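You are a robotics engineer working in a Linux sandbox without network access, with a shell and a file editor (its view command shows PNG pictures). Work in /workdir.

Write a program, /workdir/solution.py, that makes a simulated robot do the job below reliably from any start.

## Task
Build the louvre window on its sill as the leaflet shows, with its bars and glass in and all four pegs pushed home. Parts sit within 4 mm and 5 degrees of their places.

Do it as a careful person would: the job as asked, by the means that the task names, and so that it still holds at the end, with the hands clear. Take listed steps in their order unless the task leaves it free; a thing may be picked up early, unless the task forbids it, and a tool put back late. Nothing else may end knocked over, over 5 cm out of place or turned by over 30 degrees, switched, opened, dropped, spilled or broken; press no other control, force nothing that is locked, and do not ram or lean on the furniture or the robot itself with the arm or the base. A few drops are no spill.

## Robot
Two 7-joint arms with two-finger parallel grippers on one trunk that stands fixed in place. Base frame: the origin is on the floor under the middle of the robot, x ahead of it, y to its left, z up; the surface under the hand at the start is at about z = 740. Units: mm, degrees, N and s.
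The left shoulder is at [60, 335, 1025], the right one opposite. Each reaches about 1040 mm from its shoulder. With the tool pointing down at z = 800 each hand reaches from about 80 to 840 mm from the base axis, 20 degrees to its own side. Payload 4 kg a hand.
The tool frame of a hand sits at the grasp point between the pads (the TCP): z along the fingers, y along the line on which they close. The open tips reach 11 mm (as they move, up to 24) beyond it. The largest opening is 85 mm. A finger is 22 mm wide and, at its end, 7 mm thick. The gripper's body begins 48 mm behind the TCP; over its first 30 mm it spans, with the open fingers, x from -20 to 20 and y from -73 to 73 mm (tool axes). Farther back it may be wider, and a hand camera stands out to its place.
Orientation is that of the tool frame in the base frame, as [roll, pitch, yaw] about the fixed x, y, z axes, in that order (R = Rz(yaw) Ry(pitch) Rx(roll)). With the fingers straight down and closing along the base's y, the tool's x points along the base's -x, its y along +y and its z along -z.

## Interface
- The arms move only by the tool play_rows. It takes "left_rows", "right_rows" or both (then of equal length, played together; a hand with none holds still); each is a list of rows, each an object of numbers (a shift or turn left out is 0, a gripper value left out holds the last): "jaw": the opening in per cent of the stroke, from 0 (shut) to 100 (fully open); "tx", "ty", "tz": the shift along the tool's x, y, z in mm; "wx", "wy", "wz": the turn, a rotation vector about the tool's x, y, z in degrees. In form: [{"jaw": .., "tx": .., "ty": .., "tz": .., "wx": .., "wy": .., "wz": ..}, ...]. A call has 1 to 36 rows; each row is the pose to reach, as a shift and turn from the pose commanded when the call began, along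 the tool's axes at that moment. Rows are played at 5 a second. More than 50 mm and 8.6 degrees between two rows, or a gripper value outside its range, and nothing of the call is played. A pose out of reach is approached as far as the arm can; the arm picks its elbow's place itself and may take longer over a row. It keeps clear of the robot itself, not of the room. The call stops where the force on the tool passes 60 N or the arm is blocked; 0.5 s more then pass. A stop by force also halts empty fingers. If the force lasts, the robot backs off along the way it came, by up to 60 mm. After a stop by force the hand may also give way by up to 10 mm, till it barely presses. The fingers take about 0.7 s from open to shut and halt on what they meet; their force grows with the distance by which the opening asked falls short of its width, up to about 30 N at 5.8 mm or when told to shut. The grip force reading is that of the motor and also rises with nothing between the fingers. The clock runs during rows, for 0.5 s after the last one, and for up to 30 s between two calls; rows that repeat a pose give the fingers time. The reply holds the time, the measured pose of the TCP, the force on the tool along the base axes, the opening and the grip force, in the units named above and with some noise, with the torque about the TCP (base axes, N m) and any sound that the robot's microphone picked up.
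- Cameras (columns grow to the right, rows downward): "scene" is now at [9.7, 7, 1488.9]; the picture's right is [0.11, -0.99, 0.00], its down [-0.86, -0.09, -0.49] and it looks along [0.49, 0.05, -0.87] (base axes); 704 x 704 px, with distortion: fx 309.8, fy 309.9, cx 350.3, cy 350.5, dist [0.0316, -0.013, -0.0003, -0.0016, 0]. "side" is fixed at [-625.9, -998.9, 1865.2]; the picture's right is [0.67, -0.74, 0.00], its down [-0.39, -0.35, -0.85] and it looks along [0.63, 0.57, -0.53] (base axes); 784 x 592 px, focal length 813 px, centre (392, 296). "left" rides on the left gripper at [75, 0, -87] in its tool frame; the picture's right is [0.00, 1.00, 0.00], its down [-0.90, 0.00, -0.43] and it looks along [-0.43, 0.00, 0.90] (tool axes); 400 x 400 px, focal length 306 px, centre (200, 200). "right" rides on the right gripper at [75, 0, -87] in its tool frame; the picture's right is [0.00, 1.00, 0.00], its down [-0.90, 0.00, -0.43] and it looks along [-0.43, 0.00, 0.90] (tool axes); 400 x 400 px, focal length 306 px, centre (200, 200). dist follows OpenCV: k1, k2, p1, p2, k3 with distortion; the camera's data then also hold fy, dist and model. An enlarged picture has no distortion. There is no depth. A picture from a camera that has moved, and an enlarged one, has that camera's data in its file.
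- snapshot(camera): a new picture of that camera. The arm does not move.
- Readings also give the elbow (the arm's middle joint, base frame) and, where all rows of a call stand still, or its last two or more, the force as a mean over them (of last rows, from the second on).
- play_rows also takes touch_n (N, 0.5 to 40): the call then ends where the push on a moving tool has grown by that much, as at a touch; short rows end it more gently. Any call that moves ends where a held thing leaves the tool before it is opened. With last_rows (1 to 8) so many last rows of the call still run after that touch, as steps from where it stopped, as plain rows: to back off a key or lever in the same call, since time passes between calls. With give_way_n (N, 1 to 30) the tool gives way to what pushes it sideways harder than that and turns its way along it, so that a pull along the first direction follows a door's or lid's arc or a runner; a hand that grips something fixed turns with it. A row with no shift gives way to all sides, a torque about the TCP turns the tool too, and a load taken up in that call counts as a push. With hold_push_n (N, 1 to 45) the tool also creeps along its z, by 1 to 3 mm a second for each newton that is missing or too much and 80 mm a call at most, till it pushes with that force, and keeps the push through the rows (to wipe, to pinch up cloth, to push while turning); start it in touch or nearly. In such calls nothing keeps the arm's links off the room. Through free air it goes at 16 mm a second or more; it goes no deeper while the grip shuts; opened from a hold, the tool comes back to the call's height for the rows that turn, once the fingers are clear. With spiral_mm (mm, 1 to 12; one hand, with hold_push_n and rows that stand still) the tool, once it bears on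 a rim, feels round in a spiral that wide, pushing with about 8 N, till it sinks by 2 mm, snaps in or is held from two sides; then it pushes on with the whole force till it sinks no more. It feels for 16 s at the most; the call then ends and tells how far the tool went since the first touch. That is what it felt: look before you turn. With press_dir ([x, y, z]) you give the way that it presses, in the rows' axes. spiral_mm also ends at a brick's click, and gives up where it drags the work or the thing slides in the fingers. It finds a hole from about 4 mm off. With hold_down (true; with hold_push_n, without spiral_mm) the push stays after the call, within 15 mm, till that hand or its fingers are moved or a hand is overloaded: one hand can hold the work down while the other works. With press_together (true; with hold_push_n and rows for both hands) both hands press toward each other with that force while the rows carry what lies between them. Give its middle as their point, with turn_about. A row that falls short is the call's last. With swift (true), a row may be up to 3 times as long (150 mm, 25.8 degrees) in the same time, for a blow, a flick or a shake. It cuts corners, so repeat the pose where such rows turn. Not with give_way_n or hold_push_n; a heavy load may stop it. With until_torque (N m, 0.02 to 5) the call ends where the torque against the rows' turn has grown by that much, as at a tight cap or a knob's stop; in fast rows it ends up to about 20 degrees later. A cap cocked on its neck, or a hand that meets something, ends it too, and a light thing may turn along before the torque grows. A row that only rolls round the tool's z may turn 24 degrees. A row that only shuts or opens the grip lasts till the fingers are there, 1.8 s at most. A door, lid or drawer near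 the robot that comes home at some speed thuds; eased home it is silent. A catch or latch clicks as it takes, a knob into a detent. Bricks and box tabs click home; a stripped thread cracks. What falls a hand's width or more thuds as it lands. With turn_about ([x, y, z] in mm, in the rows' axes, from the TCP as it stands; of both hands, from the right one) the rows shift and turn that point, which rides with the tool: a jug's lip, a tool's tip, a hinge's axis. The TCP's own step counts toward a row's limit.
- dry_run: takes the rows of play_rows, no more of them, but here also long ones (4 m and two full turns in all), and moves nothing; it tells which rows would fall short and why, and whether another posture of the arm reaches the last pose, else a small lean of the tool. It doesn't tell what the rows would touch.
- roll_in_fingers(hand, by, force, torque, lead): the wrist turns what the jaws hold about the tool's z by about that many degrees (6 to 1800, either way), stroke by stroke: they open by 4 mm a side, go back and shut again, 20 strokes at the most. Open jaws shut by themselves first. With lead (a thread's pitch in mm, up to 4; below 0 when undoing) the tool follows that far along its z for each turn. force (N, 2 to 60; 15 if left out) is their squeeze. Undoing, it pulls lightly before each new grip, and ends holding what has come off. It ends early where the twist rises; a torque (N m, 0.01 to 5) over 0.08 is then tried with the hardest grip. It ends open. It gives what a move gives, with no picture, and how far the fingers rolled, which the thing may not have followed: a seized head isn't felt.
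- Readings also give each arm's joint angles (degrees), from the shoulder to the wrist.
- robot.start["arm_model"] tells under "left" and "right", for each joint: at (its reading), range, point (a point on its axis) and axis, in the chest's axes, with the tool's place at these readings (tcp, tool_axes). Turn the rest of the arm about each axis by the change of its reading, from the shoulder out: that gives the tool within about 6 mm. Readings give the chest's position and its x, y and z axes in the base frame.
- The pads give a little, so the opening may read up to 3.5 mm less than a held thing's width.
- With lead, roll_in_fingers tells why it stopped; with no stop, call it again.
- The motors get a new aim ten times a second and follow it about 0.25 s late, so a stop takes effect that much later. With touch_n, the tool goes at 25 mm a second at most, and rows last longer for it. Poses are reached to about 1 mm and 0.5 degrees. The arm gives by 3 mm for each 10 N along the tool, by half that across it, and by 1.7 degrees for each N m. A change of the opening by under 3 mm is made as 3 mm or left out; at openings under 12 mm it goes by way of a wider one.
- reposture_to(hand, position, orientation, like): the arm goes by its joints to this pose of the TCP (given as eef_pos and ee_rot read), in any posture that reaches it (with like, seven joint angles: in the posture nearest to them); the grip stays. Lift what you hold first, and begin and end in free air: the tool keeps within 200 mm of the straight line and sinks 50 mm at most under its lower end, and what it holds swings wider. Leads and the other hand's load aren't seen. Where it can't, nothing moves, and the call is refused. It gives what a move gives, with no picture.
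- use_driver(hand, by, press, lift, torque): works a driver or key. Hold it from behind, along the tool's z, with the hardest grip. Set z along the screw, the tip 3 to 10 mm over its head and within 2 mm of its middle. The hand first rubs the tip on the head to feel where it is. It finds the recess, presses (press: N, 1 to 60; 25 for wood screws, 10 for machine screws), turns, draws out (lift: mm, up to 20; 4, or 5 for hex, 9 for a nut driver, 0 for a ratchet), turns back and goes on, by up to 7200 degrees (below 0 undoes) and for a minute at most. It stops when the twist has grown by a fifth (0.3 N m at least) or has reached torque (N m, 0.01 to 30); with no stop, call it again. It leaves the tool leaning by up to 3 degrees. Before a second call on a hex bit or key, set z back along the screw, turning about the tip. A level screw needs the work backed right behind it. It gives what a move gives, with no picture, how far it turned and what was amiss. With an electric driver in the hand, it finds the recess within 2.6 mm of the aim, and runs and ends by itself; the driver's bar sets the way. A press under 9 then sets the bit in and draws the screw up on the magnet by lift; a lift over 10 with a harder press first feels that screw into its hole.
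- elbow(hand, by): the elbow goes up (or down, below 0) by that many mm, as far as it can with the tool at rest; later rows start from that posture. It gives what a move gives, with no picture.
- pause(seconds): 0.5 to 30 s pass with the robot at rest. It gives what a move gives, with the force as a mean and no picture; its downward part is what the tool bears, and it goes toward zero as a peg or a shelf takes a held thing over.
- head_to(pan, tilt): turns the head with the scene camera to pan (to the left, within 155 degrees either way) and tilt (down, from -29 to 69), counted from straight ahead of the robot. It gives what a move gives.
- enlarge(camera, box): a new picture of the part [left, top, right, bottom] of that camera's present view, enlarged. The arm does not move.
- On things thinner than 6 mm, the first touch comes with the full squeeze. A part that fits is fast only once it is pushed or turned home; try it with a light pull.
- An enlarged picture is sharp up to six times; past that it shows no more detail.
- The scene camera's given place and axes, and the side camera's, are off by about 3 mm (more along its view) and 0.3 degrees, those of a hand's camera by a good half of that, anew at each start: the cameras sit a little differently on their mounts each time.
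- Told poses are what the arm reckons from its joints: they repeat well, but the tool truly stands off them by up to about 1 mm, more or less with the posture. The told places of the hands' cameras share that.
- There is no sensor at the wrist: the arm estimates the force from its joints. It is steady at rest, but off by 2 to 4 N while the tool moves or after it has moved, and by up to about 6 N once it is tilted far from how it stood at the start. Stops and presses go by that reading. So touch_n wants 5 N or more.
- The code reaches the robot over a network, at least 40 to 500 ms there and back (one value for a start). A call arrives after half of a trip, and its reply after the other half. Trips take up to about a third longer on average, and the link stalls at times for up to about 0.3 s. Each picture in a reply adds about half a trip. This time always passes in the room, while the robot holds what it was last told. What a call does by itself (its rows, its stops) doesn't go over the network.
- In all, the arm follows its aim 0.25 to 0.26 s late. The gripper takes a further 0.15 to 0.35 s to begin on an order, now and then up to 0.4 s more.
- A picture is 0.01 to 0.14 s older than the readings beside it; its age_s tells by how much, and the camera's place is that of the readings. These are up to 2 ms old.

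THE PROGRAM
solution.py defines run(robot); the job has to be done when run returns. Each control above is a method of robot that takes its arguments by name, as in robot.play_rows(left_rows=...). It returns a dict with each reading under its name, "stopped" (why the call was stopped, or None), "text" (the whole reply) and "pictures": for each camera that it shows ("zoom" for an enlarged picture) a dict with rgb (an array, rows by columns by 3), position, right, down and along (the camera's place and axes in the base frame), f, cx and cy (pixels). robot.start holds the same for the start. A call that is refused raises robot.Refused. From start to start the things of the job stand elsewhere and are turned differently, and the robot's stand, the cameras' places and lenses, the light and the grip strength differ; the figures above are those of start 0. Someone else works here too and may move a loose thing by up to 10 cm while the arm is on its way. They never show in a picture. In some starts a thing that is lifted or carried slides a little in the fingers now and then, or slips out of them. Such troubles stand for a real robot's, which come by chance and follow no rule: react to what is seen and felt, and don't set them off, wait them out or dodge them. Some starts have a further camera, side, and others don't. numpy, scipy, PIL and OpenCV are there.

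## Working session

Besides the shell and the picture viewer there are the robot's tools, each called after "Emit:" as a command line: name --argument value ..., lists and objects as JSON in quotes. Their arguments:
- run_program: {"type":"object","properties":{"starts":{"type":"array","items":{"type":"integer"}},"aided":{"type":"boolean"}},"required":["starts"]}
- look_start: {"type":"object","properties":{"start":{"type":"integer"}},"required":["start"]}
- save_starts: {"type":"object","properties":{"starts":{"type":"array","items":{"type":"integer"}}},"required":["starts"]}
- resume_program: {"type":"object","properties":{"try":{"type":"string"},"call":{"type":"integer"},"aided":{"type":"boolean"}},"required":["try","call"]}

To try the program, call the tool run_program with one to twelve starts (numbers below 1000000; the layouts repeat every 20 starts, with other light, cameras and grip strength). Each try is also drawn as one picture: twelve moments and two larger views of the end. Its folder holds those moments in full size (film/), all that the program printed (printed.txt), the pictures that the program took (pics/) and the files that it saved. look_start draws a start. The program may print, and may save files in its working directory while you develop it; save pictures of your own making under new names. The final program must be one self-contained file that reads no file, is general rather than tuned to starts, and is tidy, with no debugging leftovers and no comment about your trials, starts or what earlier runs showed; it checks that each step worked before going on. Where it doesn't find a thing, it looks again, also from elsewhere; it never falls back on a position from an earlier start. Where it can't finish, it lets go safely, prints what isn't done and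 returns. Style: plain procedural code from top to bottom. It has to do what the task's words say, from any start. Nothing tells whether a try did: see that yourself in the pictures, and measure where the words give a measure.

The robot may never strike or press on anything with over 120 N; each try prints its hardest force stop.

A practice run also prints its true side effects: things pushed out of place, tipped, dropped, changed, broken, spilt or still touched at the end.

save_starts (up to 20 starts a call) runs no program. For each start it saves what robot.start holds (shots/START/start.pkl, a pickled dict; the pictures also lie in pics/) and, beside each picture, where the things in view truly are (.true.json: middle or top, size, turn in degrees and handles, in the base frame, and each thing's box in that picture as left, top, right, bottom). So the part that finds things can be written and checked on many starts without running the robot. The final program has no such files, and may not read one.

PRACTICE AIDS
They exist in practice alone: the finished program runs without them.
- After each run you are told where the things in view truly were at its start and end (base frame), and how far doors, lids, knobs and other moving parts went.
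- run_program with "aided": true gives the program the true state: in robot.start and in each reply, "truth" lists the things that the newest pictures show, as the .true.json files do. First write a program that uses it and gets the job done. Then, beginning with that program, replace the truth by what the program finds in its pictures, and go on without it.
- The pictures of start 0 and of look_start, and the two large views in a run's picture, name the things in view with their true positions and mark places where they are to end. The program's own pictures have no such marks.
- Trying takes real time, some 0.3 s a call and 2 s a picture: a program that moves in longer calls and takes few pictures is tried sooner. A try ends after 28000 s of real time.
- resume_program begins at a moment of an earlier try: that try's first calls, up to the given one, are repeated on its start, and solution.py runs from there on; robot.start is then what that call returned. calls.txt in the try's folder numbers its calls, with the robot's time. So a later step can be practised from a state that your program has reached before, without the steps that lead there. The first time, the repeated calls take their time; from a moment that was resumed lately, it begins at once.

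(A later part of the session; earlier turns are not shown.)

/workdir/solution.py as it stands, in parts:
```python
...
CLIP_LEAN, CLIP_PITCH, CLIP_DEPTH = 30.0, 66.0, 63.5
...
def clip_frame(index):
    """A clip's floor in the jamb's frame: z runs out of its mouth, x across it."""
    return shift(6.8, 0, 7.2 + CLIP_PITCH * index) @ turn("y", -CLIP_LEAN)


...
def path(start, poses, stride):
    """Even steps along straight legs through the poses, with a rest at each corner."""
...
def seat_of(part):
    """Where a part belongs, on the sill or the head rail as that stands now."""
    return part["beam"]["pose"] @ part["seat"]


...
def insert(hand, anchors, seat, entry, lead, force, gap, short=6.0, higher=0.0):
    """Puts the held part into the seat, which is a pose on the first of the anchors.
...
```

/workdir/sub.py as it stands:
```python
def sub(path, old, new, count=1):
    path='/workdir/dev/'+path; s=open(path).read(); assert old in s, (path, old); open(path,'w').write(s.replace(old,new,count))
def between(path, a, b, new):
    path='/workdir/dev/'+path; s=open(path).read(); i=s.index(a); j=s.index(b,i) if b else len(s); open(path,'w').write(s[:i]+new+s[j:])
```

```bash
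cd /workdir && ls && ls dev && cat build.sh && wc -l dev/*.py solution.py bak11/final.py && grep -n "def put_blade" -A70 dev/60_steps.py
```

```text
__pycache__
bak
bak10
bak11
bak2
bak3
bak4
bak5
bak6
bak7
bak8
bak9
build.sh
dev
ff.sh
lg.sh
mont.py
mv.py
pics
pr.py
prof.py
rl.sh
runs
sh.py
shots
sm.sh
solution.py
start0
sub.py
10_head.py
20_vision.py
30_motion.py
40_find.py
50_handle.py
60_steps.py
70_recover.py
80_job.py
90_run.py
base0.py
cases.py
dbg.py
fuse.py
hook1.py
hook2.py
hook3.py
hook4.py
hook5.py
ik.py
lay.py
off.py
old1
t1.py
t10.py
t11.py
t12.py
t13.py
t14.py
t15.py
t16.py
t2.py
t20.py
t21.py
t22.py
t23.py
t24.py
t25.py
t26.py
t27.py
t28.py
t3.py
t30.py
t31.py
t32.py
t33.py
t34.py
t35.py
t36.py
t37.py
t38.py
t39.py
t4.py
t40.py
t5.py
t6.py
t7.py
t8.py
t9.py
tools.py
up.py
v.py
#!/bin/bash
# build.sh [pickle-to-resume-from] [extra file] -> dev solution ; build.sh final -> tidy solution
cd /workdir
if [ "$1" = final ]; then cat dev/[1-9]0_*.py | grep -v '#D$' | sed 's/#F //' > solution.py
else (cat dev/[1-9]0_*.py dev/dbg.py; echo "RESUME='$1'"; [ -n "$2" ] && cat $2) > solution.py; fi
python -m py_compile solution.py && wc -l solution.py && python -m pyflakes solution.py 2>/dev/null
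   260 dev/10_head.py
   321 dev/20_vision.py
   258 dev/30_motion.py
   165 dev/40_find.py
   164 dev/50_handle.py
   320 dev/60_steps.py
   364 dev/70_recover.py
    77 dev/80_job.py
    18 dev/90_run.py
    47 dev/base0.py
     5 dev/cases.py
    80 dev/dbg.py
    11 dev/fuse.py
     4 dev/hook1.py
    10 dev/hook2.py
    30 dev/hook3.py
    29 dev/hook4.py
    26 dev/hook5.py
    50 dev/ik.py
     7 dev/lay.py
    74 dev/off.py
    27 dev/t1.py
    22 dev/t10.py
    14 dev/t11.py
    30 dev/t12.py
    51 dev/t13.py
    12 dev/t14.py
    16 dev/t15.py
    15 dev/t16.py
    47 dev/t2.py
    23 dev/t20.py
    34 dev/t21.py
    11 dev/t22.py
    21 dev/t23.py
    29 dev/t24.py
    12 dev/t25.py
    18 dev/t26.py
    30 dev/t27.py
    16 dev/t28.py
    37 dev/t3.py
     7 dev/t30.py
    10 dev/t31.py
    26 dev/t32.py
    10 dev/t33.py
    12 dev/t34.py
     7 dev/t35.py
    11 dev/t36.py
    11 dev/t37.py
    10 dev/t38.py
    22 dev/t39.py
    18 dev/t4.py
    20 dev/t40.py
    10 dev/t5.py
    30 dev/t6.py
    13 dev/t7.py
     8 dev/t8.py
    16 dev/t9.py
    65 dev/tools.py
    13 dev/up.py
     5 dev/v.py
  2048 solution.py
  1886 bak11/final.py
  7043 total
42:def put_blade(blade):
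43-    """The lowest blade is measured before the next clip up, where the arm hides neither of its ends."""
44-    hand, seat = "left", seat_of(blade)
45-    higher = CLIP_PITCH * (blade["seat"][2, 3] < CLIP_PITCH)
46-    pick(blade, opening=24, hover=170, lift=90)
47-    approach(hand, tool_for(hand, raised(seat, higher) @ shift(z=125)), height=1110)
48-    insert(hand, [job["sill"], *job["jambs"]], seat, (0, 0, CLIP_DEPTH + 8), (0, 0, 0), 8, gap=28, higher=higher)
49-    let_go(hand, 16, 70)
50-
51-
52-# ---------------------------------------------------------------- the head rail
53-
54-def bar_leans():
55-    """How far the top of each bar is off its hole, as seen from the head and, across that, from the right hand."""
56-    sill, views = job["sill"], view_window()
57-    for y in (-150, -60):
58-        travel("right", shift(*apply(sill["pose"], (-50, y, 315))) @ turn("z", 45) @ pointing(15), opening=85)
59-        views.append(look("right"))
60-    for bar in job["bars"]:
61-        bar["pose"] = seat_of(bar)
62-        measure(views, bar, (0, 0, 0, 1.8, 1.8, 0), (0.3, 0.3, 0.3, 1.2, 1.2, 0))
63-    draw(views, job["bars"] + [sill])  #D
64-    return np.array([(inverse(sill["pose"]) @ bar["pose"] - bar["seat"])[:2] @ BAR_TOP for bar in job["bars"]])
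65-
66-
67-def gather_bars():
68-    """Makes the bars all lean alike, so that the holes of the head rail can meet them. Gives how far their tops are off."""
69-    hand = "right"
70-    for _ in range(8):
71-        leans = bar_leans()
72-        note("LEANS", *map(fmt, leans))  #D
73-        middle = (leans.min(0) + leans.max(0)) / 2
74-        if norm(leans - middle).max() < 2:
75-            return middle
76-        for bar, lean in zip(job["bars"], leans):
77-            if norm(lean - (BAR_SWAY + 0.5, 0)) > 1.5:
78-                grip = shift(*(bar["pose"] - seat_of(bar))[:3] @ BAR_TOP) @ seat_of(bar) @ shift(-5, 0, BAR_LENGTH + 4) @ pointing(22)
79-                travel(hand, backed(grip, 30), 24, height=1045)
80-                settle(hand, grip)
81-                set_jaws(hand, 0)
82-                lean_back(bar)
83-                set_jaws(hand, 24)
84-                move(hand, backed(tool_pose(hand), 30), stride=15.0)
85-    raise Trouble("the bars do not stand in line")
86-
87-
88-def pick_rail():
89-    pick(job["rail"], opening=74, hover=150, lift=45)
90-
91-
92-def set_rail_aside():
93-    """Lays the head rail on the empty stand of the jambs. From the table it is carried low, round the window."""
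94-    hand, rail, stand = "left", job["rail"], job["stand"]
95-    low = not rail["holder"]
96-    height = 870 if low else 1100
97-    if rail["holder"] is job[hand]:
98-        travel(hand, parking(hand))
99-    find(stand)
100-    pick_rail()
101-    if low:
102-        ahead, along = job["sill"]["pose"][:3, :2].T
103-        start = aloft(hand, tool_pose(hand), height)
104-        move(hand, start, shift(*along * (along @ (stand["pose"] - rail["pose"])[:3, 3]) - 20 * ahead) @ start, stride=25.0)
105-    travel(hand, tool_for(hand, shift(*apply(stand["pose"], (0, 0, 32 + 20))) @ turn("z", -90)), height=height)
106-    views = [look("scene", corners(stand), 20), look(hand)]
107-    note("stand", [v["id"] for v in views], [len(outline(v, stand)) for v in views], fmt([support([v], stand) for v in views], 2)); draw(views, [stand])  #D
108-    if low and measure(views, stand, (8, 8, 0, 0, 0, 3), ON_TABLE) < 0.35:
109-        raise Trouble("the stand of the jambs is not where it was")
110-    note("stand after", fmt([support([v], stand) for v in views], 2))  #D
111-    put_down(hand)
112-    find_rail()
```

```bash
cd /workdir && cat dev/10_head.py | sed -n 1,260p
```

```text
"""Builds the louvre window: bars, jambs, sill pegs, glass blades, head rail, head pegs.

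Every part has an outline model that is fitted to the edges in the pictures: where it
lies, again in the fingers just before it goes in, and once more where it ends.
Poses are 4 x 4 matrices in the base frame, in mm. The sill's frame has its origin in the
middle of its top, x away from the robot, y along the sill and z up.
"""
import itertools

import cv2
import numpy as np
from scipy.spatial.transform import Rotation

TABLE = 740.0
CLEAR = 1090.0                      # an empty hand at this height passes over everything
UP = np.array([0.0, 0.0, 1.0])
HANDS = ("left", "right")
SIDE = {"left": 1, "right": -1}
SHOULDER = {"left": np.array([60.0, 335.0, 1025.0]), "right": np.array([60.0, -335.0, 1025.0])}
PARKED = [-50.0, 21.0, -61.0, 66.0, 19.0, 103.0, 144.0]     # the joints of an arm with its elbow out
WRIST = 309.5                       # from the grasp point back to the wrist

FRAME_X = -33.0                     # the plane of the jambs and the head rail, on the sill
JAMB_Y = 139.0
BAR_X, BAR_PITCH = -13.0, 44.0
BAR_LENGTH, BAR_DEPTH = 254.0, 30.0
BAR_TOP = np.array([0.0, 0.0, BAR_LENGTH, 1.0])
BAR_SWAY = 6.0                      # how far the top of a bar can lean, for the play in its hole
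JAMB_HEIGHT, TENON = 210.0, 29.0
CLIP_LEAN, CLIP_PITCH, CLIP_DEPTH = 30.0, 66.0, 63.5
PEG_HEAD, PEG_SHAFT, PEG_ROOM = 16.0, 50.0, 105.0
ROLLS = (0, -10, 10, -19, 19, -27, 27)  # how far the hand may be rolled about a peg

# Slack: how far a thing may be off, along and about its own axes (mm, degrees).
ON_TABLE = (10, 10, 0, 0, 0, 5)
IN_FINGERS = (4, 1.5, 5, 0.7, 3, 0.7)
LENS = (1, 1, 1, 0.1, 0.1, 0.1)
# Where a part is looked for in the fingers: how far it has slid down, and with what slack.
SLIDES = [(0, (10, 3, 20, 1, 5, 1)), (25, (12, 3, 15, 1, 8, 1)), (0, (25, 3, 25, 2, 15, 2)),
          (20, (12, 4, 15, 12, 12, 2)), (0, (20, 3, 25, 1, 45, 1))]
# The ways in which each kind of part may stand in its seat: how far out to the front, and with what play.
IN_SEAT = {"bar": [(0, (0, 0, 0, 1.8, 1.8, 0))],
           "jamb": [(0, (1, 1, 1.5, 1, 1, 1)), (0, (1, 1, 14, 1, 1, 1))],
           "peg": [(0, (4, 1.5, 1, 0, 0, 4))] + [(out, (4, 2.5, 1, 0, 0, 10)) for out in range(42, 0, -7)]
                  + [(46, (4, 2.5, 1, 0, 6, 25))],
           "glass blade": [(0, (4, 3, 0, 0, 2, 1))],
           "head rail": [(0, (5, 4, 2, 0.5, 1, 1)), (0, (5, 4, 16, 3.5, 2, 1))]}

GAMMA = 1.8
# Colours, as log(red / green) and log(blue / green) beyond those of the table.
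TINT = {"wood": (0.7, -0.22), "beech": (0.35, -0.09), "glass": (0.1, 0.19), "pane": (0.0, 0.15), "iron": (0.26, 0.08)}

job = {}                            # the robot, its last readings, its cameras and the parts


class Trouble(Exception):
    """A step that did not work, and may be tried again."""


class Lost(Exception):
    """A part that cannot be got back."""


# ---------------------------------------------------------------- geometry

def shift(x=0.0, y=0.0, z=0.0):
    pose = np.eye(4)
    pose[:3, 3] = x, y, z
    return pose


def turn(axis, degrees):
    pose = np.eye(4)
    pose[:3, :3] = Rotation.from_euler(axis, degrees, degrees=True).as_matrix()
    return pose


def from_twist(twist):
    """The pose for a shift (mm) and a rotation vector (degrees)."""
    pose = shift(*twist[:3])
    pose[:3, :3] = Rotation.from_rotvec(twist[3:], degrees=True).as_matrix()
    return pose


def between(start, end):
    """The shift and rotation vector that lead from start to end, in the axes of start."""
    step = inverse(start) @ end
    return np.r_[step[:3, 3], Rotation.from_matrix(step[:3, :3]).as_rotvec(degrees=True)]


def inverse(pose):
    return np.linalg.inv(pose)


def apply(pose, points):
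    return np.asarray(points, float) @ pose[:3, :3].T + pose[:3, 3]


def norm(vector):
    return np.linalg.norm(vector, axis=-1)


def yaw_of(pose):
    return np.degrees(np.arctan2(pose[1, 0], pose[0, 0]))


def level(pose):
    """The pose with its place and heading, stood upright."""
    return shift(*pose[:3, 3]) @ turn("z", yaw_of(pose))


def pointing(lean=0.0, spin=0.0):
    """A tool that points down, spun about its axis, its fingers leaning ahead."""
    return turn("y", -lean) @ turn("z", spin) @ turn("y", 180)


# ---------------------------------------------------------------- models of the parts
# A model has solid boxes that hide what lies behind them, sharp edges (points with
# their directions), round pieces whose outline depends on the view, and spots of colour.

def box(low, high, pose=np.eye(4)):
    low, high = np.array(low, float), np.array(high, float)
    return pose @ shift(*(low + high) / 2), np.abs(high - low) / 2


def box_corners(solid):
    return apply(solid[0], list(itertools.product((-1, 1), repeat=3)) * solid[1])


def line(a, b, step=3.0):
    a, b = np.array(a, float), np.array(b, float)
    count = max(1, int(norm(b - a) / step))
    points = a + np.outer((np.arange(count) + 0.5) / count, b - a)
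    return np.hstack([points, np.tile((b - a) / norm(b - a), (count, 1))])


def box_edges(solid, step=3.0):
    pose, half = solid
    edges = []
    for axis in range(3):
        for a, b in ((1, 1), (1, -1), (-1, 1), (-1, -1)):
            ends = np.roll([[-1, a, b], [1, a, b]], axis, axis=1) * half
            edges.append(line(*apply(pose, ends), step))
    return np.vstack(edges)


def rectangle(pose, half_x, half_y, step=2.0):
    corners = apply(pose, [(-half_x, -half_y, 0), (half_x, -half_y, 0), (half_x, half_y, 0), (-half_x, half_y, 0)])
    return np.vstack([line(corners[i - 1], corners[i], step) for i in range(4)])


def ring(pose, radius, count=20):
    angle = np.arange(count) * 2 * np.pi / count
    cos, sin, zero = np.cos(angle), np.sin(angle), np.zeros(count)
    return np.hstack([apply(pose, radius * np.c_[cos, sin, zero]), np.c_[-sin, cos, zero] @ pose[:3, :3].T])


def turned_piece(pose, profile):
    """Points on a round piece; profile lists (z, radius)."""
    return np.vstack([ring(pose @ shift(z=z), radius, 32)[:, :3] for z, radius in profile])


def model(solids, edges=(), rounds=(), spots=(), tint=None):
    return {"solids": solids, "edges": np.vstack([np.zeros((0, 6)), *edges]), "rounds": rounds,
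            "spots": np.vstack([np.zeros((0, 6)), *spots])[:, :3], "tint": tint}


def beam_model(depth, length, height, middle, mortise, bar_radius, peg_z):
    """The sill or the head rail; the origin is in the middle of its top."""
    solid = box((-depth / 2, -length / 2, -height), (depth / 2, length / 2, 0))
    edges = [box_edges(solid, 5.0)] + [ring(shift(-depth / 2, y, peg_z) @ turn("y", 90), 4.5, 32) for y in (-JAMB_Y, JAMB_Y)]
    for z in (0, -height):
        edges += [rectangle(shift(middle, y, z), mortise[0] / 2, mortise[1] / 2) for y in (-JAMB_Y, JAMB_Y)]
        edges += [ring(shift(middle + BAR_X - FRAME_X, k * BAR_PITCH, z), bar_radius, 14) for k in range(-2, 3)]
    spots = [rectangle(np.eye(4), depth / 2 - 5, length / 2 - 8, 25.0)]
    return model([solid], edges, spots=spots, tint="wood")


def clip_frame(index):
    """A clip's floor in the jamb's frame: z runs out of its mouth, x across it."""
    return shift(6.8, 0, 7.2 + CLIP_PITCH * index) @ turn("y", -CLIP_LEAN)


def jamb_model(side):
    """The left (side 1) or right (-1) jamb; the origin is in the middle of its lower shoulder."""
    top = JAMB_HEIGHT + TENON
    solids = [box((-29, -14, 0), (29, 14, JAMB_HEIGHT)),
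              box((-9, -14, JAMB_HEIGHT), (9, 14, top - 4)), box((-9, -14, 4 - TENON), (9, 14, 0))]
    solids += [box((-6.4, -14 * side, -3), (6.4, -27.4 * side, CLIP_DEPTH), clip_frame(k)) for k in range(3)]
    edges = [box_edges(solid, step) for solid, step in zip(solids, (4, 2, 2, 5, 5, 5))]
    edges += [rectangle(shift(z=z), 6, 11) for z in (top, -TENON)]
    edges += [ring(shift(-9, 0, z) @ turn("y", 90), 5.0) for z in (JAMB_HEIGHT + 15, -15)]
    spots = [line((-24, 8 * side, 10), (-24, 8 * side, JAMB_HEIGHT - 10), 15), line((0, 0, JAMB_HEIGHT), (0, 0, top - 4))]
    return model(solids, edges, spots=spots, tint="wood")


def bar_model():
    """The origin is at the foot."""
    profile = [(0, 2), (5, 5), (BAR_LENGTH - 5, 5), (BAR_LENGTH, 2)]
    return model([box((-3.5, -3.5, 3), (3.5, 3.5, BAR_LENGTH - 3))], rounds=[turned_piece(np.eye(4), profile)], tint="iron")


def peg_model():
    """The origin is under the head; x runs along the shaft."""
    head = turned_piece(turn("y", 90), [(-PEG_HEAD, 6.2), (0.5 - PEG_HEAD, 7.2), (1.5 - PEG_HEAD, 7.7), (-1, 7.7), (0, 7)])
    shaft = turned_piece(turn("y", 90), [(0, 4.1), (PEG_SHAFT - 6, 4.1), (PEG_SHAFT, 2.5)])
    solids = [box((-PEG_HEAD, -5.4, -5.4), (0, 5.4, 5.4)), box((0, -2.9, -2.9), (PEG_SHAFT - 4, 2.9, 2.9))]
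    return model(solids, rounds=[head, shaft], spots=[line((-PEG_HEAD, 0, 0), (-4, 0, 0))], tint="beech")


def blade_model():
    """The origin is in the middle of the lower edge; y runs along the blade."""
    solid = box((-2.5, -123, 0), (2.5, 123, 76))
    edges = [rectangle(shift(z=76), 2.5, 123, 4.0)]
    edges += [rectangle(shift(0, y, 38) @ turn("x", 90), 2.5, 38) for y in (-123, 123)]
    edges += [line((-2.5, y, 76), (2.5, y, 76), 0.6) for y in (-123, 123)]
    return model([solid], edges, spots=[line((0, -122, 76), (0, 122, 76), 6)], tint="glass")


def block_model(length, width, height):
    """A beech holder; the origin is in the middle of its top."""
    solid = box((-length / 2, -width / 2, -height), (length / 2, width / 2, 0))
    spots = [rectangle(np.eye(4), length / 2 - 6, width / 2 - 6, 15.0)]
    return model([solid], [box_edges(solid)], spots=spots, tint="beech")


def fingers_model():
    """The edges of the wide open finger tips that the hand's camera sees, in the tool's frame."""
    lines = [((x, y, -24), (x, y, 6)) for x, y in ((-11, 42.5), (11, 43.9), (11, 49))]
    lines += [((x, y, z), (x, y + 4, z)) for x, y, z in ((-11, 42.5, -26.5), (11, 45, -26.5), (11, 45, 7.3))]
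    lines.append(((-7, 42.5, 11), (7, 42.5, 11)))
    return model([box((-20, -73, -78), (20, 73, -48))], [line(*np.multiply(ends, (1, side, 1)), 1.0) for ends in lines for side in (-1, 1)])


# For each kind of part: the hand that fits it, that tool's pose in the part's frame, and the width gripped.
GRIPS = {"bar": ("right", shift(z=BAR_LENGTH - 12) @ pointing(22), 10),
         "jamb": ("left", shift(z=JAMB_HEIGHT + 7) @ pointing(18), 28),
         "peg": ("right", shift(-19, 0, 12) @ pointing(14), 15),
         "glass blade": ("left", shift(z=64) @ pointing(0, 90), 5),
         "head rail": ("left", shift(z=-6) @ turn("x", -12) @ pointing(0, 90), 58)}


def new_part(name, shape, pose, holder=None):
    """A thing of the job. One that has a holder goes where that goes, and is given in its frame."""
    part = {"name": name, "model": shape, "holder": holder, "pose": holder["pose"] @ pose if holder else pose,
            "home": False, "astray": False}
    job["parts"].append(part)
    return part


def contents(holder):
    return [part for part in job["parts"] if part["holder"] is holder]


def relocate(thing, pose, apart=()):
    """Notes a thing's new pose, and with it those of what it holds, but for the parts listed."""
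    for part in contents(thing):
        if not any(part is other for other in apart):
            part["pose"] = pose @ inverse(thing["pose"]) @ part["pose"]
    thing["pose"] = pose
```

```bash
cd /workdir && cat dev/50_handle.py dev/80_job.py dev/90_run.py; sed -n 1,42p dev/60_steps.py
```

```text
# ---------------------------------------------------------------- handling parts

def held(hand):
    return contents(job[hand])[0]


def close_on(hand, part, width):
    """Shuts the fingers. Tells whether they have the part, which then counts as held."""
    note("grip", part["name"], fmt(job["last"][hand + "_force"]), job["last"][hand + "_joint angles"])  #D
    if abs(set_jaws(hand, 0) - width) > 3:
        note("WIDTH", job["last"][hand + "_width"])  #D
        return False
    part["holder"] = job[hand]
    job[hand].update(width=width, trail=[tool_pose(hand)])
    return True


def draw_out(hand, step):
    """Draws the held part out of the window by a step. If it is so fast that the window would come along, it is let go."""
    start = tool_pose(hand)
    for _ in range(3):
        if feel(hand, shift(*step) @ start, 12, stride=3.0) and norm(job["last"][hand + "_force"]) < 15:
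            job[hand]["trail"] = [pose for pose in job[hand]["trail"] if norm((pose - start)[:3, 3]) > norm(step)] + [tool_pose(hand)]
            return
        move(hand, start, stride=3.0)
        wiggle(hand, step / norm(step), 2)
    move(hand, start, stride=3.0)
    let_go(hand, job[hand]["width"] + 15)
    raise Trouble("a part is stuck in the window")


def pick(part, opening, hover, lift, about=np.eye(4)):
    """Takes a part from above and lifts it, unless its hand has it already. For a round part, the grip may be turned about it."""
    hand, grip, width = GRIPS[part["name"]]
    if part["holder"] is job[hand]:
        return
    grip = about @ grip
    base = part["holder"] or part
    for _ in range(4):
        travel(hand, backed(part["pose"] @ grip, hover), opening)
        views = [look(hand, corners(base), 25)]
        if not spot(views, base):
            find(base)
            continue
        draw(views, [base] + contents(base))  #D
        goal = part["pose"] @ grip
        move(hand, backed(goal, 50))
        if feel(hand, goal, 10, stride=5.0) and close_on(hand, part, width):
            part["pose"] = part["pose"] @ about
            if lift and base is job["sill"]:
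                draw_out(hand, lift * part["pose"][:3, 2])
            elif lift:
                move(hand, backed(tool_pose(hand), lift), stride=15.0)
            job[hand]["trail"] = [tool_pose(hand)]
            return
        set_jaws(hand, opening)
        move(hand, backed(tool_pose(hand), hover))
    part.update(holder=None, astray=True, missed=True)
    raise Trouble("cannot get hold of the " + part["name"])


def tool_for(hand, goal):
    """The tool's pose that puts the held part at the goal."""
    return goal @ inverse(held(hand)["pose"]) @ tool_pose(hand)


def check_sill():
    """Makes sure that the sill and the jambs have stayed in their places, as far as the arms let them be seen."""
    sill = job["sill"]
    view = look("scene", window_corners(), 20)
    align(view, sill, (2, 2, 0, 0, 0, 0))
    note("check", view["id"], "%.2f" % support([view], sill, *job["jambs"]), len(outline(view, sill)), "%.2f" % support([view], sill))  #D
    if len(outline(view, sill)) > 80 and support([view], sill, *job["jambs"]) < 0.55:
        raise Trouble("the sill is not where it was")


def approach(hand, goal, opening=None, height=CLEAR):
    """Travels to a goal at the window, with a look at the sill before the hand comes down."""
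    move(hand, *route(hand, goal, height), opening=opening)
    check_sill()
    move(hand, goal)


def sight(hand, anchors, margin):
    """Measures the held part, which may have slid, against the parts that it is to meet.

    Gives how far it is from where it was thought to be, or None if it or they are not seen.
    """
    part, tool = held(hand), tool_pose(hand)
    before, points, found = part["pose"], corners(part), []
    views = [look(hand, points[points[:, 2] < points[:, 2].min() + 130], margin), look("scene", points, 70)]
    for view in views:
        align(view, anchors[0], (3, 3, 3, 0, 0, 0))
    fit(views, [(anchor, np.zeros(6)) for anchor in anchors], 1.5, {view["camera"]: LENS for view in views})
    for slide, span in SLIDES:
        part["pose"] = backed(tool, -slide) @ inverse(tool) @ before
        found.append((measure_about(views, part, tool, span, np.array(IN_FINGERS) * (3 if found else 1)), part["pose"]))
        if found[-1][0] > 0.85:
            break
    seen, part["pose"] = max(found, key=lambda result: result[0])
    note("sight", [v["id"] for v in views], fmt(between(tool, part["pose"] @ inverse(before) @ tool)), "held", fmt([f[0] for f in found], 2), fmt([support([v], job[hand]) for v in views], 2), "anchors", fmt([support([v], a) for a in anchors for v in views], 2), [fmt(apply(v["pose"] @ inverse(v["told"] @ job[v["camera"]]["mount"]), points.mean(0)) - points.mean(0), 1) for v in views]); draw(views, [job[hand]] + anchors)  #D
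    if seen > 0.68 and support(views, anchors[0]) > 0.6:
        return norm(corners(part) - points).max()
    part["pose"] = before
    return None


def slide_in(hand, seat, way, force, short):
    """Pushes the held part along the way to its seat. Tells whether it got there, or less than short mm from it."""
    def left():
        note("in", fmt(between(seat, held(hand)["pose"]), 2), fmt(job["last"][hand + "_force"]))  #D
        return (seat - held(hand)["pose"])[:3, 3] @ way
    feel(hand, shift(*way * (left() + 4)) @ tool_pose(hand), force)
    return left() < short


def insert(hand, anchors, seat, entry, lead, force, gap, short=6.0, higher=0.0):
    """Puts the held part into the seat, which is a pose on the first of the anchors.

    entry leads from the seat to where the part just meets the mouth, in the part's frame.
    lead is the point that goes in first. Before each go it is measured, gap mm from the mouth
    and that much higher. After each miss, the aim is taken a little to another side.
    """
    part, entry = held(hand), np.array(entry, float)
    out, angles = entry / norm(entry), job["random"].uniform(0, 2 * np.pi) + 2.5 * np.arange(6)
    asides = iter(np.c_[np.cos(angles), np.sin(angles)] @ [(0, 1, 0), np.cross((0, 1, 0), out)] * np.c_[[0, 1.4, 1.4, 1.6, 1.8, 2]])
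    way, ready = -seat[:3, :3] @ out, seat @ shift(*entry + gap * out)
    for _ in range(6):
        move(hand, tool_for(hand, raised(ready, higher)), stride=15.0)
        error = sight(hand, anchors, gap + 20)
        if error is None:
            raise Trouble("the %s or its place is not to be seen where it should be" % part["name"])
        if error > 8:
            continue
        if higher:
            move(hand, tool_for(hand, ready), stride=15.0)
        mouth = seat @ shift(*entry + 5 * out + next(asides))
        settle(hand, tool_for(hand, mouth), apply(inverse(tool_pose(hand)) @ part["pose"], lead))
        note("lined", fmt(apply(part["pose"], lead) - apply(mouth, lead), 2), fmt(between(seat, part["pose"])[3:], 2), job["last"][hand + "_joint angles"])  #D
        if slide_in(hand, seat, way, force, short):
            return
        draw_out(hand, way * ((ready - part["pose"])[:3, 3] @ way))
    raise Trouble("the %s does not go in" % part["name"])


def let_go(hand, opening, back=60.0):
    """Opens the fingers and draws them back. The part is astray until it has been seen again."""
    held(hand).update(holder=None, astray=True)
    set_jaws(hand, opening)
    move(hand, backed(tool_pose(hand), back), stride=15.0)


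def retrace(hand):
    """Carries the held part back along the way it came, to just over where it was taken."""
    trail = job[hand]["trail"][::-1]
    follow(hand, [step for pose, after in zip([tool_pose(hand)] + trail, trail) for step in path(pose, [after], 45.0)[:-1]] + trail[-1:])
    job[hand]["trail"] = [tool_pose(hand)]


def put_down(hand):
    """Lowers the held part until it rests on something, and lets go."""
    feel(hand, raised(tool_pose(hand), TABLE - 8 - corners(held(hand))[:, 2].min()), 8, stride=3.0)
    let_go(hand, job[hand]["width"] + 15)


# ---------------------------------------------------------------- the job

def attempt(step, *arguments):
    """Does a step. Tells whether it went without trouble."""
    try:
        step(*arguments)
    except (Trouble, job["robot"].Refused) as trouble:
        note("TROUBLE", trouble); dev_trouble()  #D
        print("Trouble: %s." % trouble)
        return False
    return True


def withdraw():
    """Takes the hands away from the window after a trouble."""
    park()
    for hand in filter(laden, HANDS):
        retrace(hand)


def review(part):
    """Looks at the window, and for the part in its seat if it has been let go. One that does not seem home gets a second look.

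    A part that the fingers have just missed is not where it seems, and is left to a full search.
    """
    views = view_window()
    if part.pop("missed", False):
        return
    if (part["holder"] is job["sill"] or (part["astray"] and not part["holder"])) and not inspect(views, part):
        unseen = part["astray"] and part["name"] == "peg"
        inspect(look_round(seat_of(part)[:3, 3], 70) if unseen else view_window(), part)


def install(part, beam, seat, put):
    """Works at a part until a picture shows it home in its seat on the beam."""
    if any(p["home"] and p["name"] == part["name"] and p["beam"] is beam and norm(p["seat"][:3, 3] - seat[:3, 3]) < 1 for p in job["parts"]): return  #D
    part.update(beam=beam, seat=seat)
    for _ in range(14):
        dev_save("%s%d_%d" % (part["name"], sum(p["home"] and p["name"] == part["name"] for p in job["parts"]) + 1, _))  #D
        stray = next((other for other in (job["rail"], part) if other["astray"]), None)
        if not (attempt(recover, stray) if stray else attempt(put, part)):
            attempt(withdraw)
        if not attempt(review, part):
            review(part)
        if part["home"]:
            return
    raise Trouble("the %s does not go home" % part["name"])


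def build():
    """The leaflet's steps, in their order."""
    sill, rail = job["sill"], job["rail"]
    for bar, hole in zip(job["bars"], (2, 1, 0, -1, -2)):
        install(bar, sill, bar_seat(hole), put_bar)
    for jamb, y in zip(job["jambs"], (-JAMB_Y, JAMB_Y)):
        install(jamb, sill, shift(FRAME_X, y), put_jamb)
    for y in (JAMB_Y, -JAMB_Y):
        install(next_peg(y), sill, shift(-62, y, -15), put_peg)
    for index, blade in enumerate(job["blades"]):
        install(blade, sill, shift(FRAME_X) @ clip_frame(index), put_blade)
    install(rail, sill, shift(FRAME_X, 0, JAMB_HEIGHT + 32), put_rail)
    for y in (JAMB_Y, -JAMB_Y):
        install(next_peg(y), rail, shift(-29, y, -16), put_peg)
    for peg in job["pegs"]:
        review(peg)
        if not peg["home"]:
            install(peg, peg["beam"], peg["seat"], put_peg)


def stand_down():
    """Puts down what the hands hold, where it came from if the way there is free, and parks them."""
    for hand, step in itertools.product(HANDS, (retrace, put_down)):
        if contents(job[hand]):
            attempt(step, hand)
    attempt(park)


def run(robot):
    job.clear()
    job.update(robot=robot, last=dict(robot.start), parts=[], random=np.random.default_rng(0))
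    dev_start(robot)  #D
    try:
        if not dev_resume():  #D
            set_up_cameras(); survey()  #D
        #F set_up_cameras()
        #F survey()
        build()
    except (Trouble, Lost, robot.Refused) as trouble:
        note("GAVE UP", trouble); dev_trouble()  #D
        print("Stopping, as %s." % trouble)
        stand_down()
    missing = [part["name"] for part in job["parts"] if part["name"] in IN_SEAT and not part["home"]]
    print("Not in place: %s." % ", ".join(missing) if missing else "The window is built.")

# ---------------------------------------------------------------- bars, jambs and glass

def bar_seat(hole):
    """A bar's place on the sill, turned so that the right hand reaches it at ease."""
    seat = shift(BAR_X, hole * BAR_PITCH, -BAR_DEPTH)
    heading = np.degrees(np.arctan2(*(apply(job["sill"]["pose"], seat[:3, 3]) - SHOULDER["right"])[1::-1]))
    return seat @ turn("z", (heading - yaw_of(job["sill"]["pose"])) / 2 - 10)


def lean_back(bar):
    """Leans a bar that the right hand has in its hole away from the robot, where it stays. Upright, it would not."""
    foot = job["sill"]["pose"] @ shift(*bar["seat"][:3, 3])
    goal = foot @ turn("y", np.degrees(BAR_SWAY / BAR_LENGTH)) @ inverse(foot) @ seat_of(bar)
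    step = (goal - bar["pose"])[:2] @ BAR_TOP
    settle("right", shift(*step) @ tool_pose("right"))
    call("play_rows", right_rows=[{"jaw": 13.5 / 0.85}] * 4)


def put_bar(bar):
    hand = "right"
    pick(bar, opening=30, hover=60, lift=72, about=turn("z", yaw_of(bar["seat"]) * (bar["holder"] is job["rack"])))
    move(hand, tool_for(hand, raised(seat_of(bar), BAR_DEPTH + 39)))
    insert(hand, [job["sill"]], seat_of(bar), (0, 0, BAR_DEPTH), (0, 0, 0), 9, gap=39)
    lean_back(bar)
    let_go(hand, 30, 45)


def put_jamb(jamb):
    """From the stand, a jamb is carried low over the sill, in front of the bars."""
    hand, sill = "left", job["sill"]
    pick(jamb, opening=55, hover=60, lift=56)
    check_sill()
    (x, y, _), place = apply(inverse(sill["pose"]), jamb["pose"][:3, 3]), jamb["seat"][:2, 3]
    way = [(x, y - 50), (-57, JAMB_Y)] if y > 190 else [(-125, y)]
    way += [(way[-1][0], place[1]), place]
    move(hand, *[tool_for(hand, sill["pose"] @ shift(x, y, TENON + 26)) for x, y in way], stride=14.0)
    insert(hand, [sill], seat_of(jamb), (0, 0, TENON), (0, 0, -TENON), 12, gap=26)
    let_go(hand, 55)


def put_blade(blade):
```

```bash
cd /workdir && sed -n 112,320p dev/60_steps.py
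```

```text
    find_rail()


def clear_rail():
    """Moves the head rail if it lies in the way of the sill's pegs."""
    rail = job["rail"]
    for _ in range(3):
        if not rail["holder"]:
            find_rail()
            x, y, _ = apply(inverse(job["sill"]["pose"]), corners(rail)).T
            if x.max() < -62 - PEG_ROOM or y.mean() > 220 or rail["pose"][2, 3] > TABLE + 50:
                return
        set_rail_aside()
    raise Trouble("the head rail lies in the way of the pegs")


def put_rail(rail):
    hand, sill = "left", job["sill"]
    if rail["holder"]:
        set_rail_aside()
    lean = gather_bars()
    find_rail()
    pick_rail()
    seat = seat_of(rail)
    approach(hand, tool_for(hand, raised(seat, TENON + 25)), height=1100)
    insert(hand, [sill, *job["jambs"]], raised(seat, 22), (0, 0, TENON - 22), (0, 0, -32), 8, gap=25, short=0)
    # The jambs have as much play as the bars, so the rail can go to meet those while it is on the tenons.
    over_bars = seat @ shift(*0.85 * lean)
    settle(hand, tool_for(hand, raised(over_bars, 18)))
    if not slide_in(hand, over_bars, -UP, 8, short=4):
        draw_out(hand, 45 * UP)
        raise Trouble("the head rail rests on a bar")
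    move(hand, shift(*(seat - over_bars)[:2, 3], 1) @ tool_pose(hand), stride=2.0)
    slide_in(hand, seat, -UP, 8, short=4)
    let_go(hand, 85, 40)


# ---------------------------------------------------------------- pegs

def peg_grip(roll=0):
    return turn("x", roll) @ GRIPS["peg"][1]


def gap_to_rack(points):
    pose, half = solids_of(job["rack"])[0]
    return (np.abs(apply(inverse(pose), points)) - half)[:, :2].max(1).min()


def next_peg(y):
    """An end peg of the block for the hole on that side, with the roll of the grip, away from the other pegs, that the arm needs."""
    pegs = contents(job["block"])
    if not pegs: return job["pegs"][0]  #D
    attempt(find, job["rack"])
    find(job["block"])

    def cost(choice):
        peg, roll = choice
        fingers = apply(peg["pose"] @ peg_grip(roll), list(itertools.product((-11, 11), (-21, 21), (-5, 24))))
        drawn = peg["pose"] @ shift(-PEG_SHAFT - 6) @ peg_grip(roll)
        return strain("right", drawn) + 20 * max(-gap_to_rack(fingers), 0) + abs(roll - 19 * (y > 0)) / 100
    peg, roll = min([(pegs[0 if roll >= 0 else -1], roll) for roll in ROLLS], key=cost)
    peg.update(roll=roll, slack=True)
    return peg


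def room_for_pegs(pegs):
    """The least shift of the peg block that lets the fingers draw each peg out past the bar rack."""
    sweep = [(x, y, 0) for x in range(-88, 1, 4) for y in (-21, 0, 21)]
    points = np.vstack([corners(job["block"])] + [apply(peg["pose"], sweep) for peg in pegs])
    steps = sorted(((x, y, 0) for x in range(-44, 45, 2) for y in range(-44, 1, 2)), key=np.linalg.norm)
    return next((step for step in steps if gap_to_rack(points + step) > 1), (0, 0, 0))


def fetch_peg(peg):
    """Draws a peg out of the block."""
    hand, block = "right", job["block"]
    pick(peg, opening=22, hover=100, lift=0, about=turn("x", peg["roll"]))
    aside = shift(*room_for_pegs([peg] + contents(block)))
    note("aside", fmt(aside[:3, 3]), "roll", peg["roll"])  #D
    relocate(block, aside @ block["pose"])
    move(hand, aside @ tool_pose(hand), tool_for(hand, aside @ peg["pose"] @ shift(-PEG_SHAFT - 6)), stride=6.0)
    job[hand]["trail"] = [tool_pose(hand)]


def rolled(hand, axis, tool, liked, rolls=ROLLS):
    """The turn about a peg's axis that lets the arm reach a tool pose, given in the peg's frame, with its wrist clear of the other arm."""
    def cost(roll):
        pose = axis @ turn("x", roll) @ tool
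        across = -SIDE[hand] * apply(pose, (0, 0, -WRIST))[1]
        return strain(hand, pose) + max(across - 175, 0) + abs(roll - liked) / 100
    return turn("x", min(rolls, key=cost))


def back_beam(peg):
    """Sets the shut left fingers against the back of the beam, in line with the peg."""
    seat = seat_of(peg)
    tool = shift(11.5 - 2 * peg["seat"][0, 3], 0, -3) @ pointing(0, 90) @ shift(z=-24)
    goal = seat @ rolled("left", seat, tool, -19 if peg["seat"][1, 3] > 0 else 0) @ tool
    behind = shift(*7 * seat[:3, 0]) @ goal
    approach("left", raised(behind, 30), opening=0)
    descend("left", behind)
    feel("left", goal, 6, stride=1.0)
    note("backed", fmt(apply(inverse(seat) @ tool_pose("left"), (0, 0, 24)) + (2 * peg["seat"][0, 3], 0, 0)), fmt(job["last"]["left_force"]), job["last"]["left_joint angles"], job["last"]["left_elbow"])  #D


def hands_off(peg):
    """Takes both hands away along the peg's axis, the right one upward as well."""
    way = seat_of(peg)[:3, 0]
    move("left", shift(*8 * way) @ tool_pose("left"), stride=5.0)
    move("right", shift(*-12 * way) @ tool_pose("right"), shift(*40 * UP - 40 * way) @ tool_pose("right"), stride=10.0)


def peg_rolls(peg):
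    """The rolls of the hand to try at a peg's hole: a quarter turn round the one it was taken with, as far as there is room."""
    low, high = (-18, 75) if peg["beam"] is job["rail"] else (-18, 50) if peg["seat"][1, 3] > 0 else (-45, 30)
    easy = [roll for roll in range(low, high + 1) if strain("right", seat_of(peg) @ shift(-36) @ peg_grip(roll)) < 25] or [30]
    first = (easy[0] + easy[-1]) / 2 - 45
    return np.clip(first + (peg["roll"] + np.array([0, 15, -15, 30, -30, 45]) - first) % 90, easy[0], easy[-1])


def bring_peg(peg, roll):
    """Brings a peg to its hole, and sets its tip in."""
    hand, seat = "right", seat_of(peg)
    start = seat @ turn("x", roll) @ shift(8 - PEG_SHAFT)
    goal = tool_for(hand, start @ shift(-28))
    beside = tool_for(hand, seat @ shift(-70, -230 - peg["seat"][1, 3], 50))
    travel(hand, beside, height=max(tool_pose(hand)[2, 3], beside[2, 3]))
    check_sill()
    move(hand, raised(goal, 50 if peg["beam"] is job["sill"] else 0), goal)
    back_beam(peg)
    insert(hand, [peg["beam"]], start, (-8, 0, 0), (PEG_SHAFT, 0, 0), 8, gap=20, short=3.5)


def line_up_peg(peg, roll):
    """Draws the held peg back until only its tip is in the hole, and sets it straight, at that roll."""
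    hand, mouth, tip = "right", seat_of(peg) @ shift(3 - PEG_SHAFT), (PEG_SHAFT, 0, 0)
    move(hand, shift(*apply(mouth, tip) - apply(peg["pose"], tip)) @ tool_pose(hand), stride=3.0)
    settle(hand, tool_for(hand, mouth @ turn("x", roll)), apply(inverse(tool_pose(hand)) @ peg["pose"], tip))
    note("rolled", roll, fmt(between(seat_of(peg), peg["pose"])), fmt(job["last"]["right_force"]), job["last"]["right_joint angles"])  #D


def sill_shifted():
    """Tells whether the sill has left its place under the hands, and notes where it has gone."""
    sill = job["sill"]
    before = sill["pose"]
    if not attempt(check_sill):
        spot([look("scene", window_corners(), 70)], sill, (60, 40, 0, 0, 0, 20))
    return norm(between(before, sill["pose"])) > 3


def wedge_peg(peg, rolls):
    """Presses the held peg a little way into its hole. Tells whether it bites.

    One that goes in slack would not stay, so it is drawn back to the mouth and tried at the other rolls.
    If the window shifts while only the tip is in, both hands are lined up with it anew.
    """
    for roll in (*rolls[1:], None, None):
        bites = np.isfinite(press(seat_of(peg)[:3, 0], 0, 18))
        if sill_shifted() and between(seat_of(peg), peg["pose"])[0] < -33:
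            line_up_peg(peg, rolls[0])
            back_beam(peg)
        elif bites:
            return True
        elif roll is not None:
            line_up_peg(peg, roll)
    return False


def start_peg(peg):
    """Takes a peg from the block, or where it lies slack in its hole, and wedges it as far as the grip bears."""
    rolls = peg_rolls(peg)
    if peg["holder"] is job["block"]:
        fetch_peg(peg)
    peg.update(slack=True, loose=True, roll=19)
    if peg["holder"] is job["sill"]:
        pick(peg, opening=22, hover=100, lift=0, about=turn("x", peg["roll"]))
        back_beam(peg)
        line_up_peg(peg, rolls[0])
    else:
        bring_peg(peg, rolls[0])
    peg["slack"] = not wedge_peg(peg, rolls)
    peg.update(holder=None, astray=True)
    set_jaws("right", 24)


def push_peg(peg):
    """Pushes a peg home with the edge of the shut right fingertips, held so that the wrist bears little of it."""
    hand, seat = "right", seat_of(peg)
    proud = -between(seat, peg["pose"])[0]
    lean, low, rolls = (20, 4, ROLLS) if peg["beam"] is job["sill"] else (55, 1, ROLLS + (35, 45, 55))
    tool = shift(-proud - PEG_HEAD - 14, 0, -low) @ pointing(lean) @ shift(11, 0, -24)
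    ready = seat @ rolled(hand, seat, tool, 19 if peg["seat"][1, 3] > 0 else 0, rolls) @ tool
    approach(hand, raised(ready, 35), opening=0)
    back_beam(peg)
    descend(hand, ready)
    settle(hand, shift(*8 * seat[:3, 0]) @ ready)
    peg["loose"] = not -3 < press(seat[:3, 0], proud + 6, 44) < 7


def put_peg(peg):
    if peg["beam"] is job["sill"]:
        clear_rail()
    off = between(seat_of(peg), peg["pose"])
    askew = off[0] < -46 or (off[0] < -36 and norm(off[4:]) > 6.5)
    if peg["holder"] is job["sill"] and not (peg["slack"] or askew):
        push_peg(peg)
    else:
        start_peg(peg)
    hands_off(peg)
```

```bash
cd /workdir && python - <<'E'
import sys
sys.path.insert(0,'/workdir')
from sub import *
sub('60_steps.py','''    """The lowest blade is measured before the next clip up, where the arm hides neither of its ends."""
    hand, seat = "left", seat_of(blade)
    higher = CLIP_PITCH * (blade["seat"][2, 3] < CLIP_PITCH)
''','''    """Each blade is measured before the top clips, where the arm hides neither of its ends."""
    hand, seat = "left", seat_of(blade)
    higher = (clip_frame(2) - blade["seat"])[2, 3]
''')
E
./build.sh final; mkdir -p bak12 && cp solution.py bak12/final.py && cp dev/[1-9]0_*.py bak12/; diff bak11/final.py solution.py; grep -n "note(\|draw(\|dev_\|#D\|#F" solution.py
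```

```text
1906 solution.py
1047c1047
<     part.update(holder=None, astray=True)
---
>     part.update(holder=None, astray=True, missed=True)
1191c1191
<     """The lowest blade is measured before the next clip up, where the arm hides neither of its ends."""
---
>     """Each blade is measured before the top clips, where the arm hides neither of its ends."""
1193c1193
<     higher = CLIP_PITCH * (blade["seat"][2, 3] < CLIP_PITCH)
---
>     higher = (clip_frame(2) - blade["seat"])[2, 3]
1392a1393,1401
> def sill_shifted():
>     """Tells whether the sill has left its place under the hands, and notes where it has gone."""
>     sill = job["sill"]
>     before = sill["pose"]
>     if not attempt(check_sill):
>         spot([look("scene", window_corners(), 70)], sill, (60, 40, 0, 0, 0, 20))
>     return norm(between(before, sill["pose"])) > 3
> 
> 
1396a1406
>     If the window shifts while only the tip is in, both hands are lined up with it anew.
1398,1399c1408,1413
<     for roll in (*rolls, None, None):
<         if np.isfinite(press(seat_of(peg)[:3, 0], 0, 18)):
---
>     for roll in (*rolls[1:], None, None):
>         bites = np.isfinite(press(seat_of(peg)[:3, 0], 0, 18))
>         if sill_shifted() and between(seat_of(peg), peg["pose"])[0] < -33:
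>             line_up_peg(peg, rolls[0])
>             back_beam(peg)
>         elif bites:
1401c1415
<         if roll is not None:
---
>         elif roll is not None:
1418c1432
<     peg["slack"] = not wedge_peg(peg, rolls[1:])
---
>     peg["slack"] = not wedge_peg(peg, rolls)
1486c1500,1501
<             cv2.polylines(edges, list(strokes.astype(np.int32)), False, 0, int(2 + 2 * view["f"] / norm(between(view["pose"], other["pose"])[:3])))
---
>             width = 2 + 2 * view["f"] / norm(between(view["pose"], other["pose"])[:3])
>             cv2.polylines(edges, list(strokes.astype(np.int32)), False, 0, int(width))
1535c1550
<     found = []
---
>     found, swing = [], 16 if part["name"] == "peg" else 2
1539c1554
<             measure_about(views, part, pose, (16, 3, 3, 6, 2, 2), (8, 4, 4, 8, 4, 4))
---
>             measure_about(views, part, pose, (16, 3, 3, 6, swing, swing), (8, 4, 4, 8, 2 * swing, 2 * swing))
1826c1841,1844
<     """Looks at the window, and for the part in its seat if it has been let go. One that does not seem home gets a second look."""
---
>     """Looks at the window, and for the part in its seat if it has been let go. One that does not seem home gets a second look.
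> 
>     A part that the fingers have just missed is not where it seems, and is left to a full search.
>     """
1827a1846,1847
>     if part.pop("missed", False):
>         return
1829,1830c1849,1850
<         missed = part["astray"] and part["name"] == "peg"
<         inspect(look_round(seat_of(part)[:3, 3], 70) if missed else view_window(), part)
---
>         unseen = part["astray"] and part["name"] == "peg"
>         inspect(look_round(seat_of(part)[:3, 3], 70) if unseen else view_window(), part)
1833:def withdraw():
```

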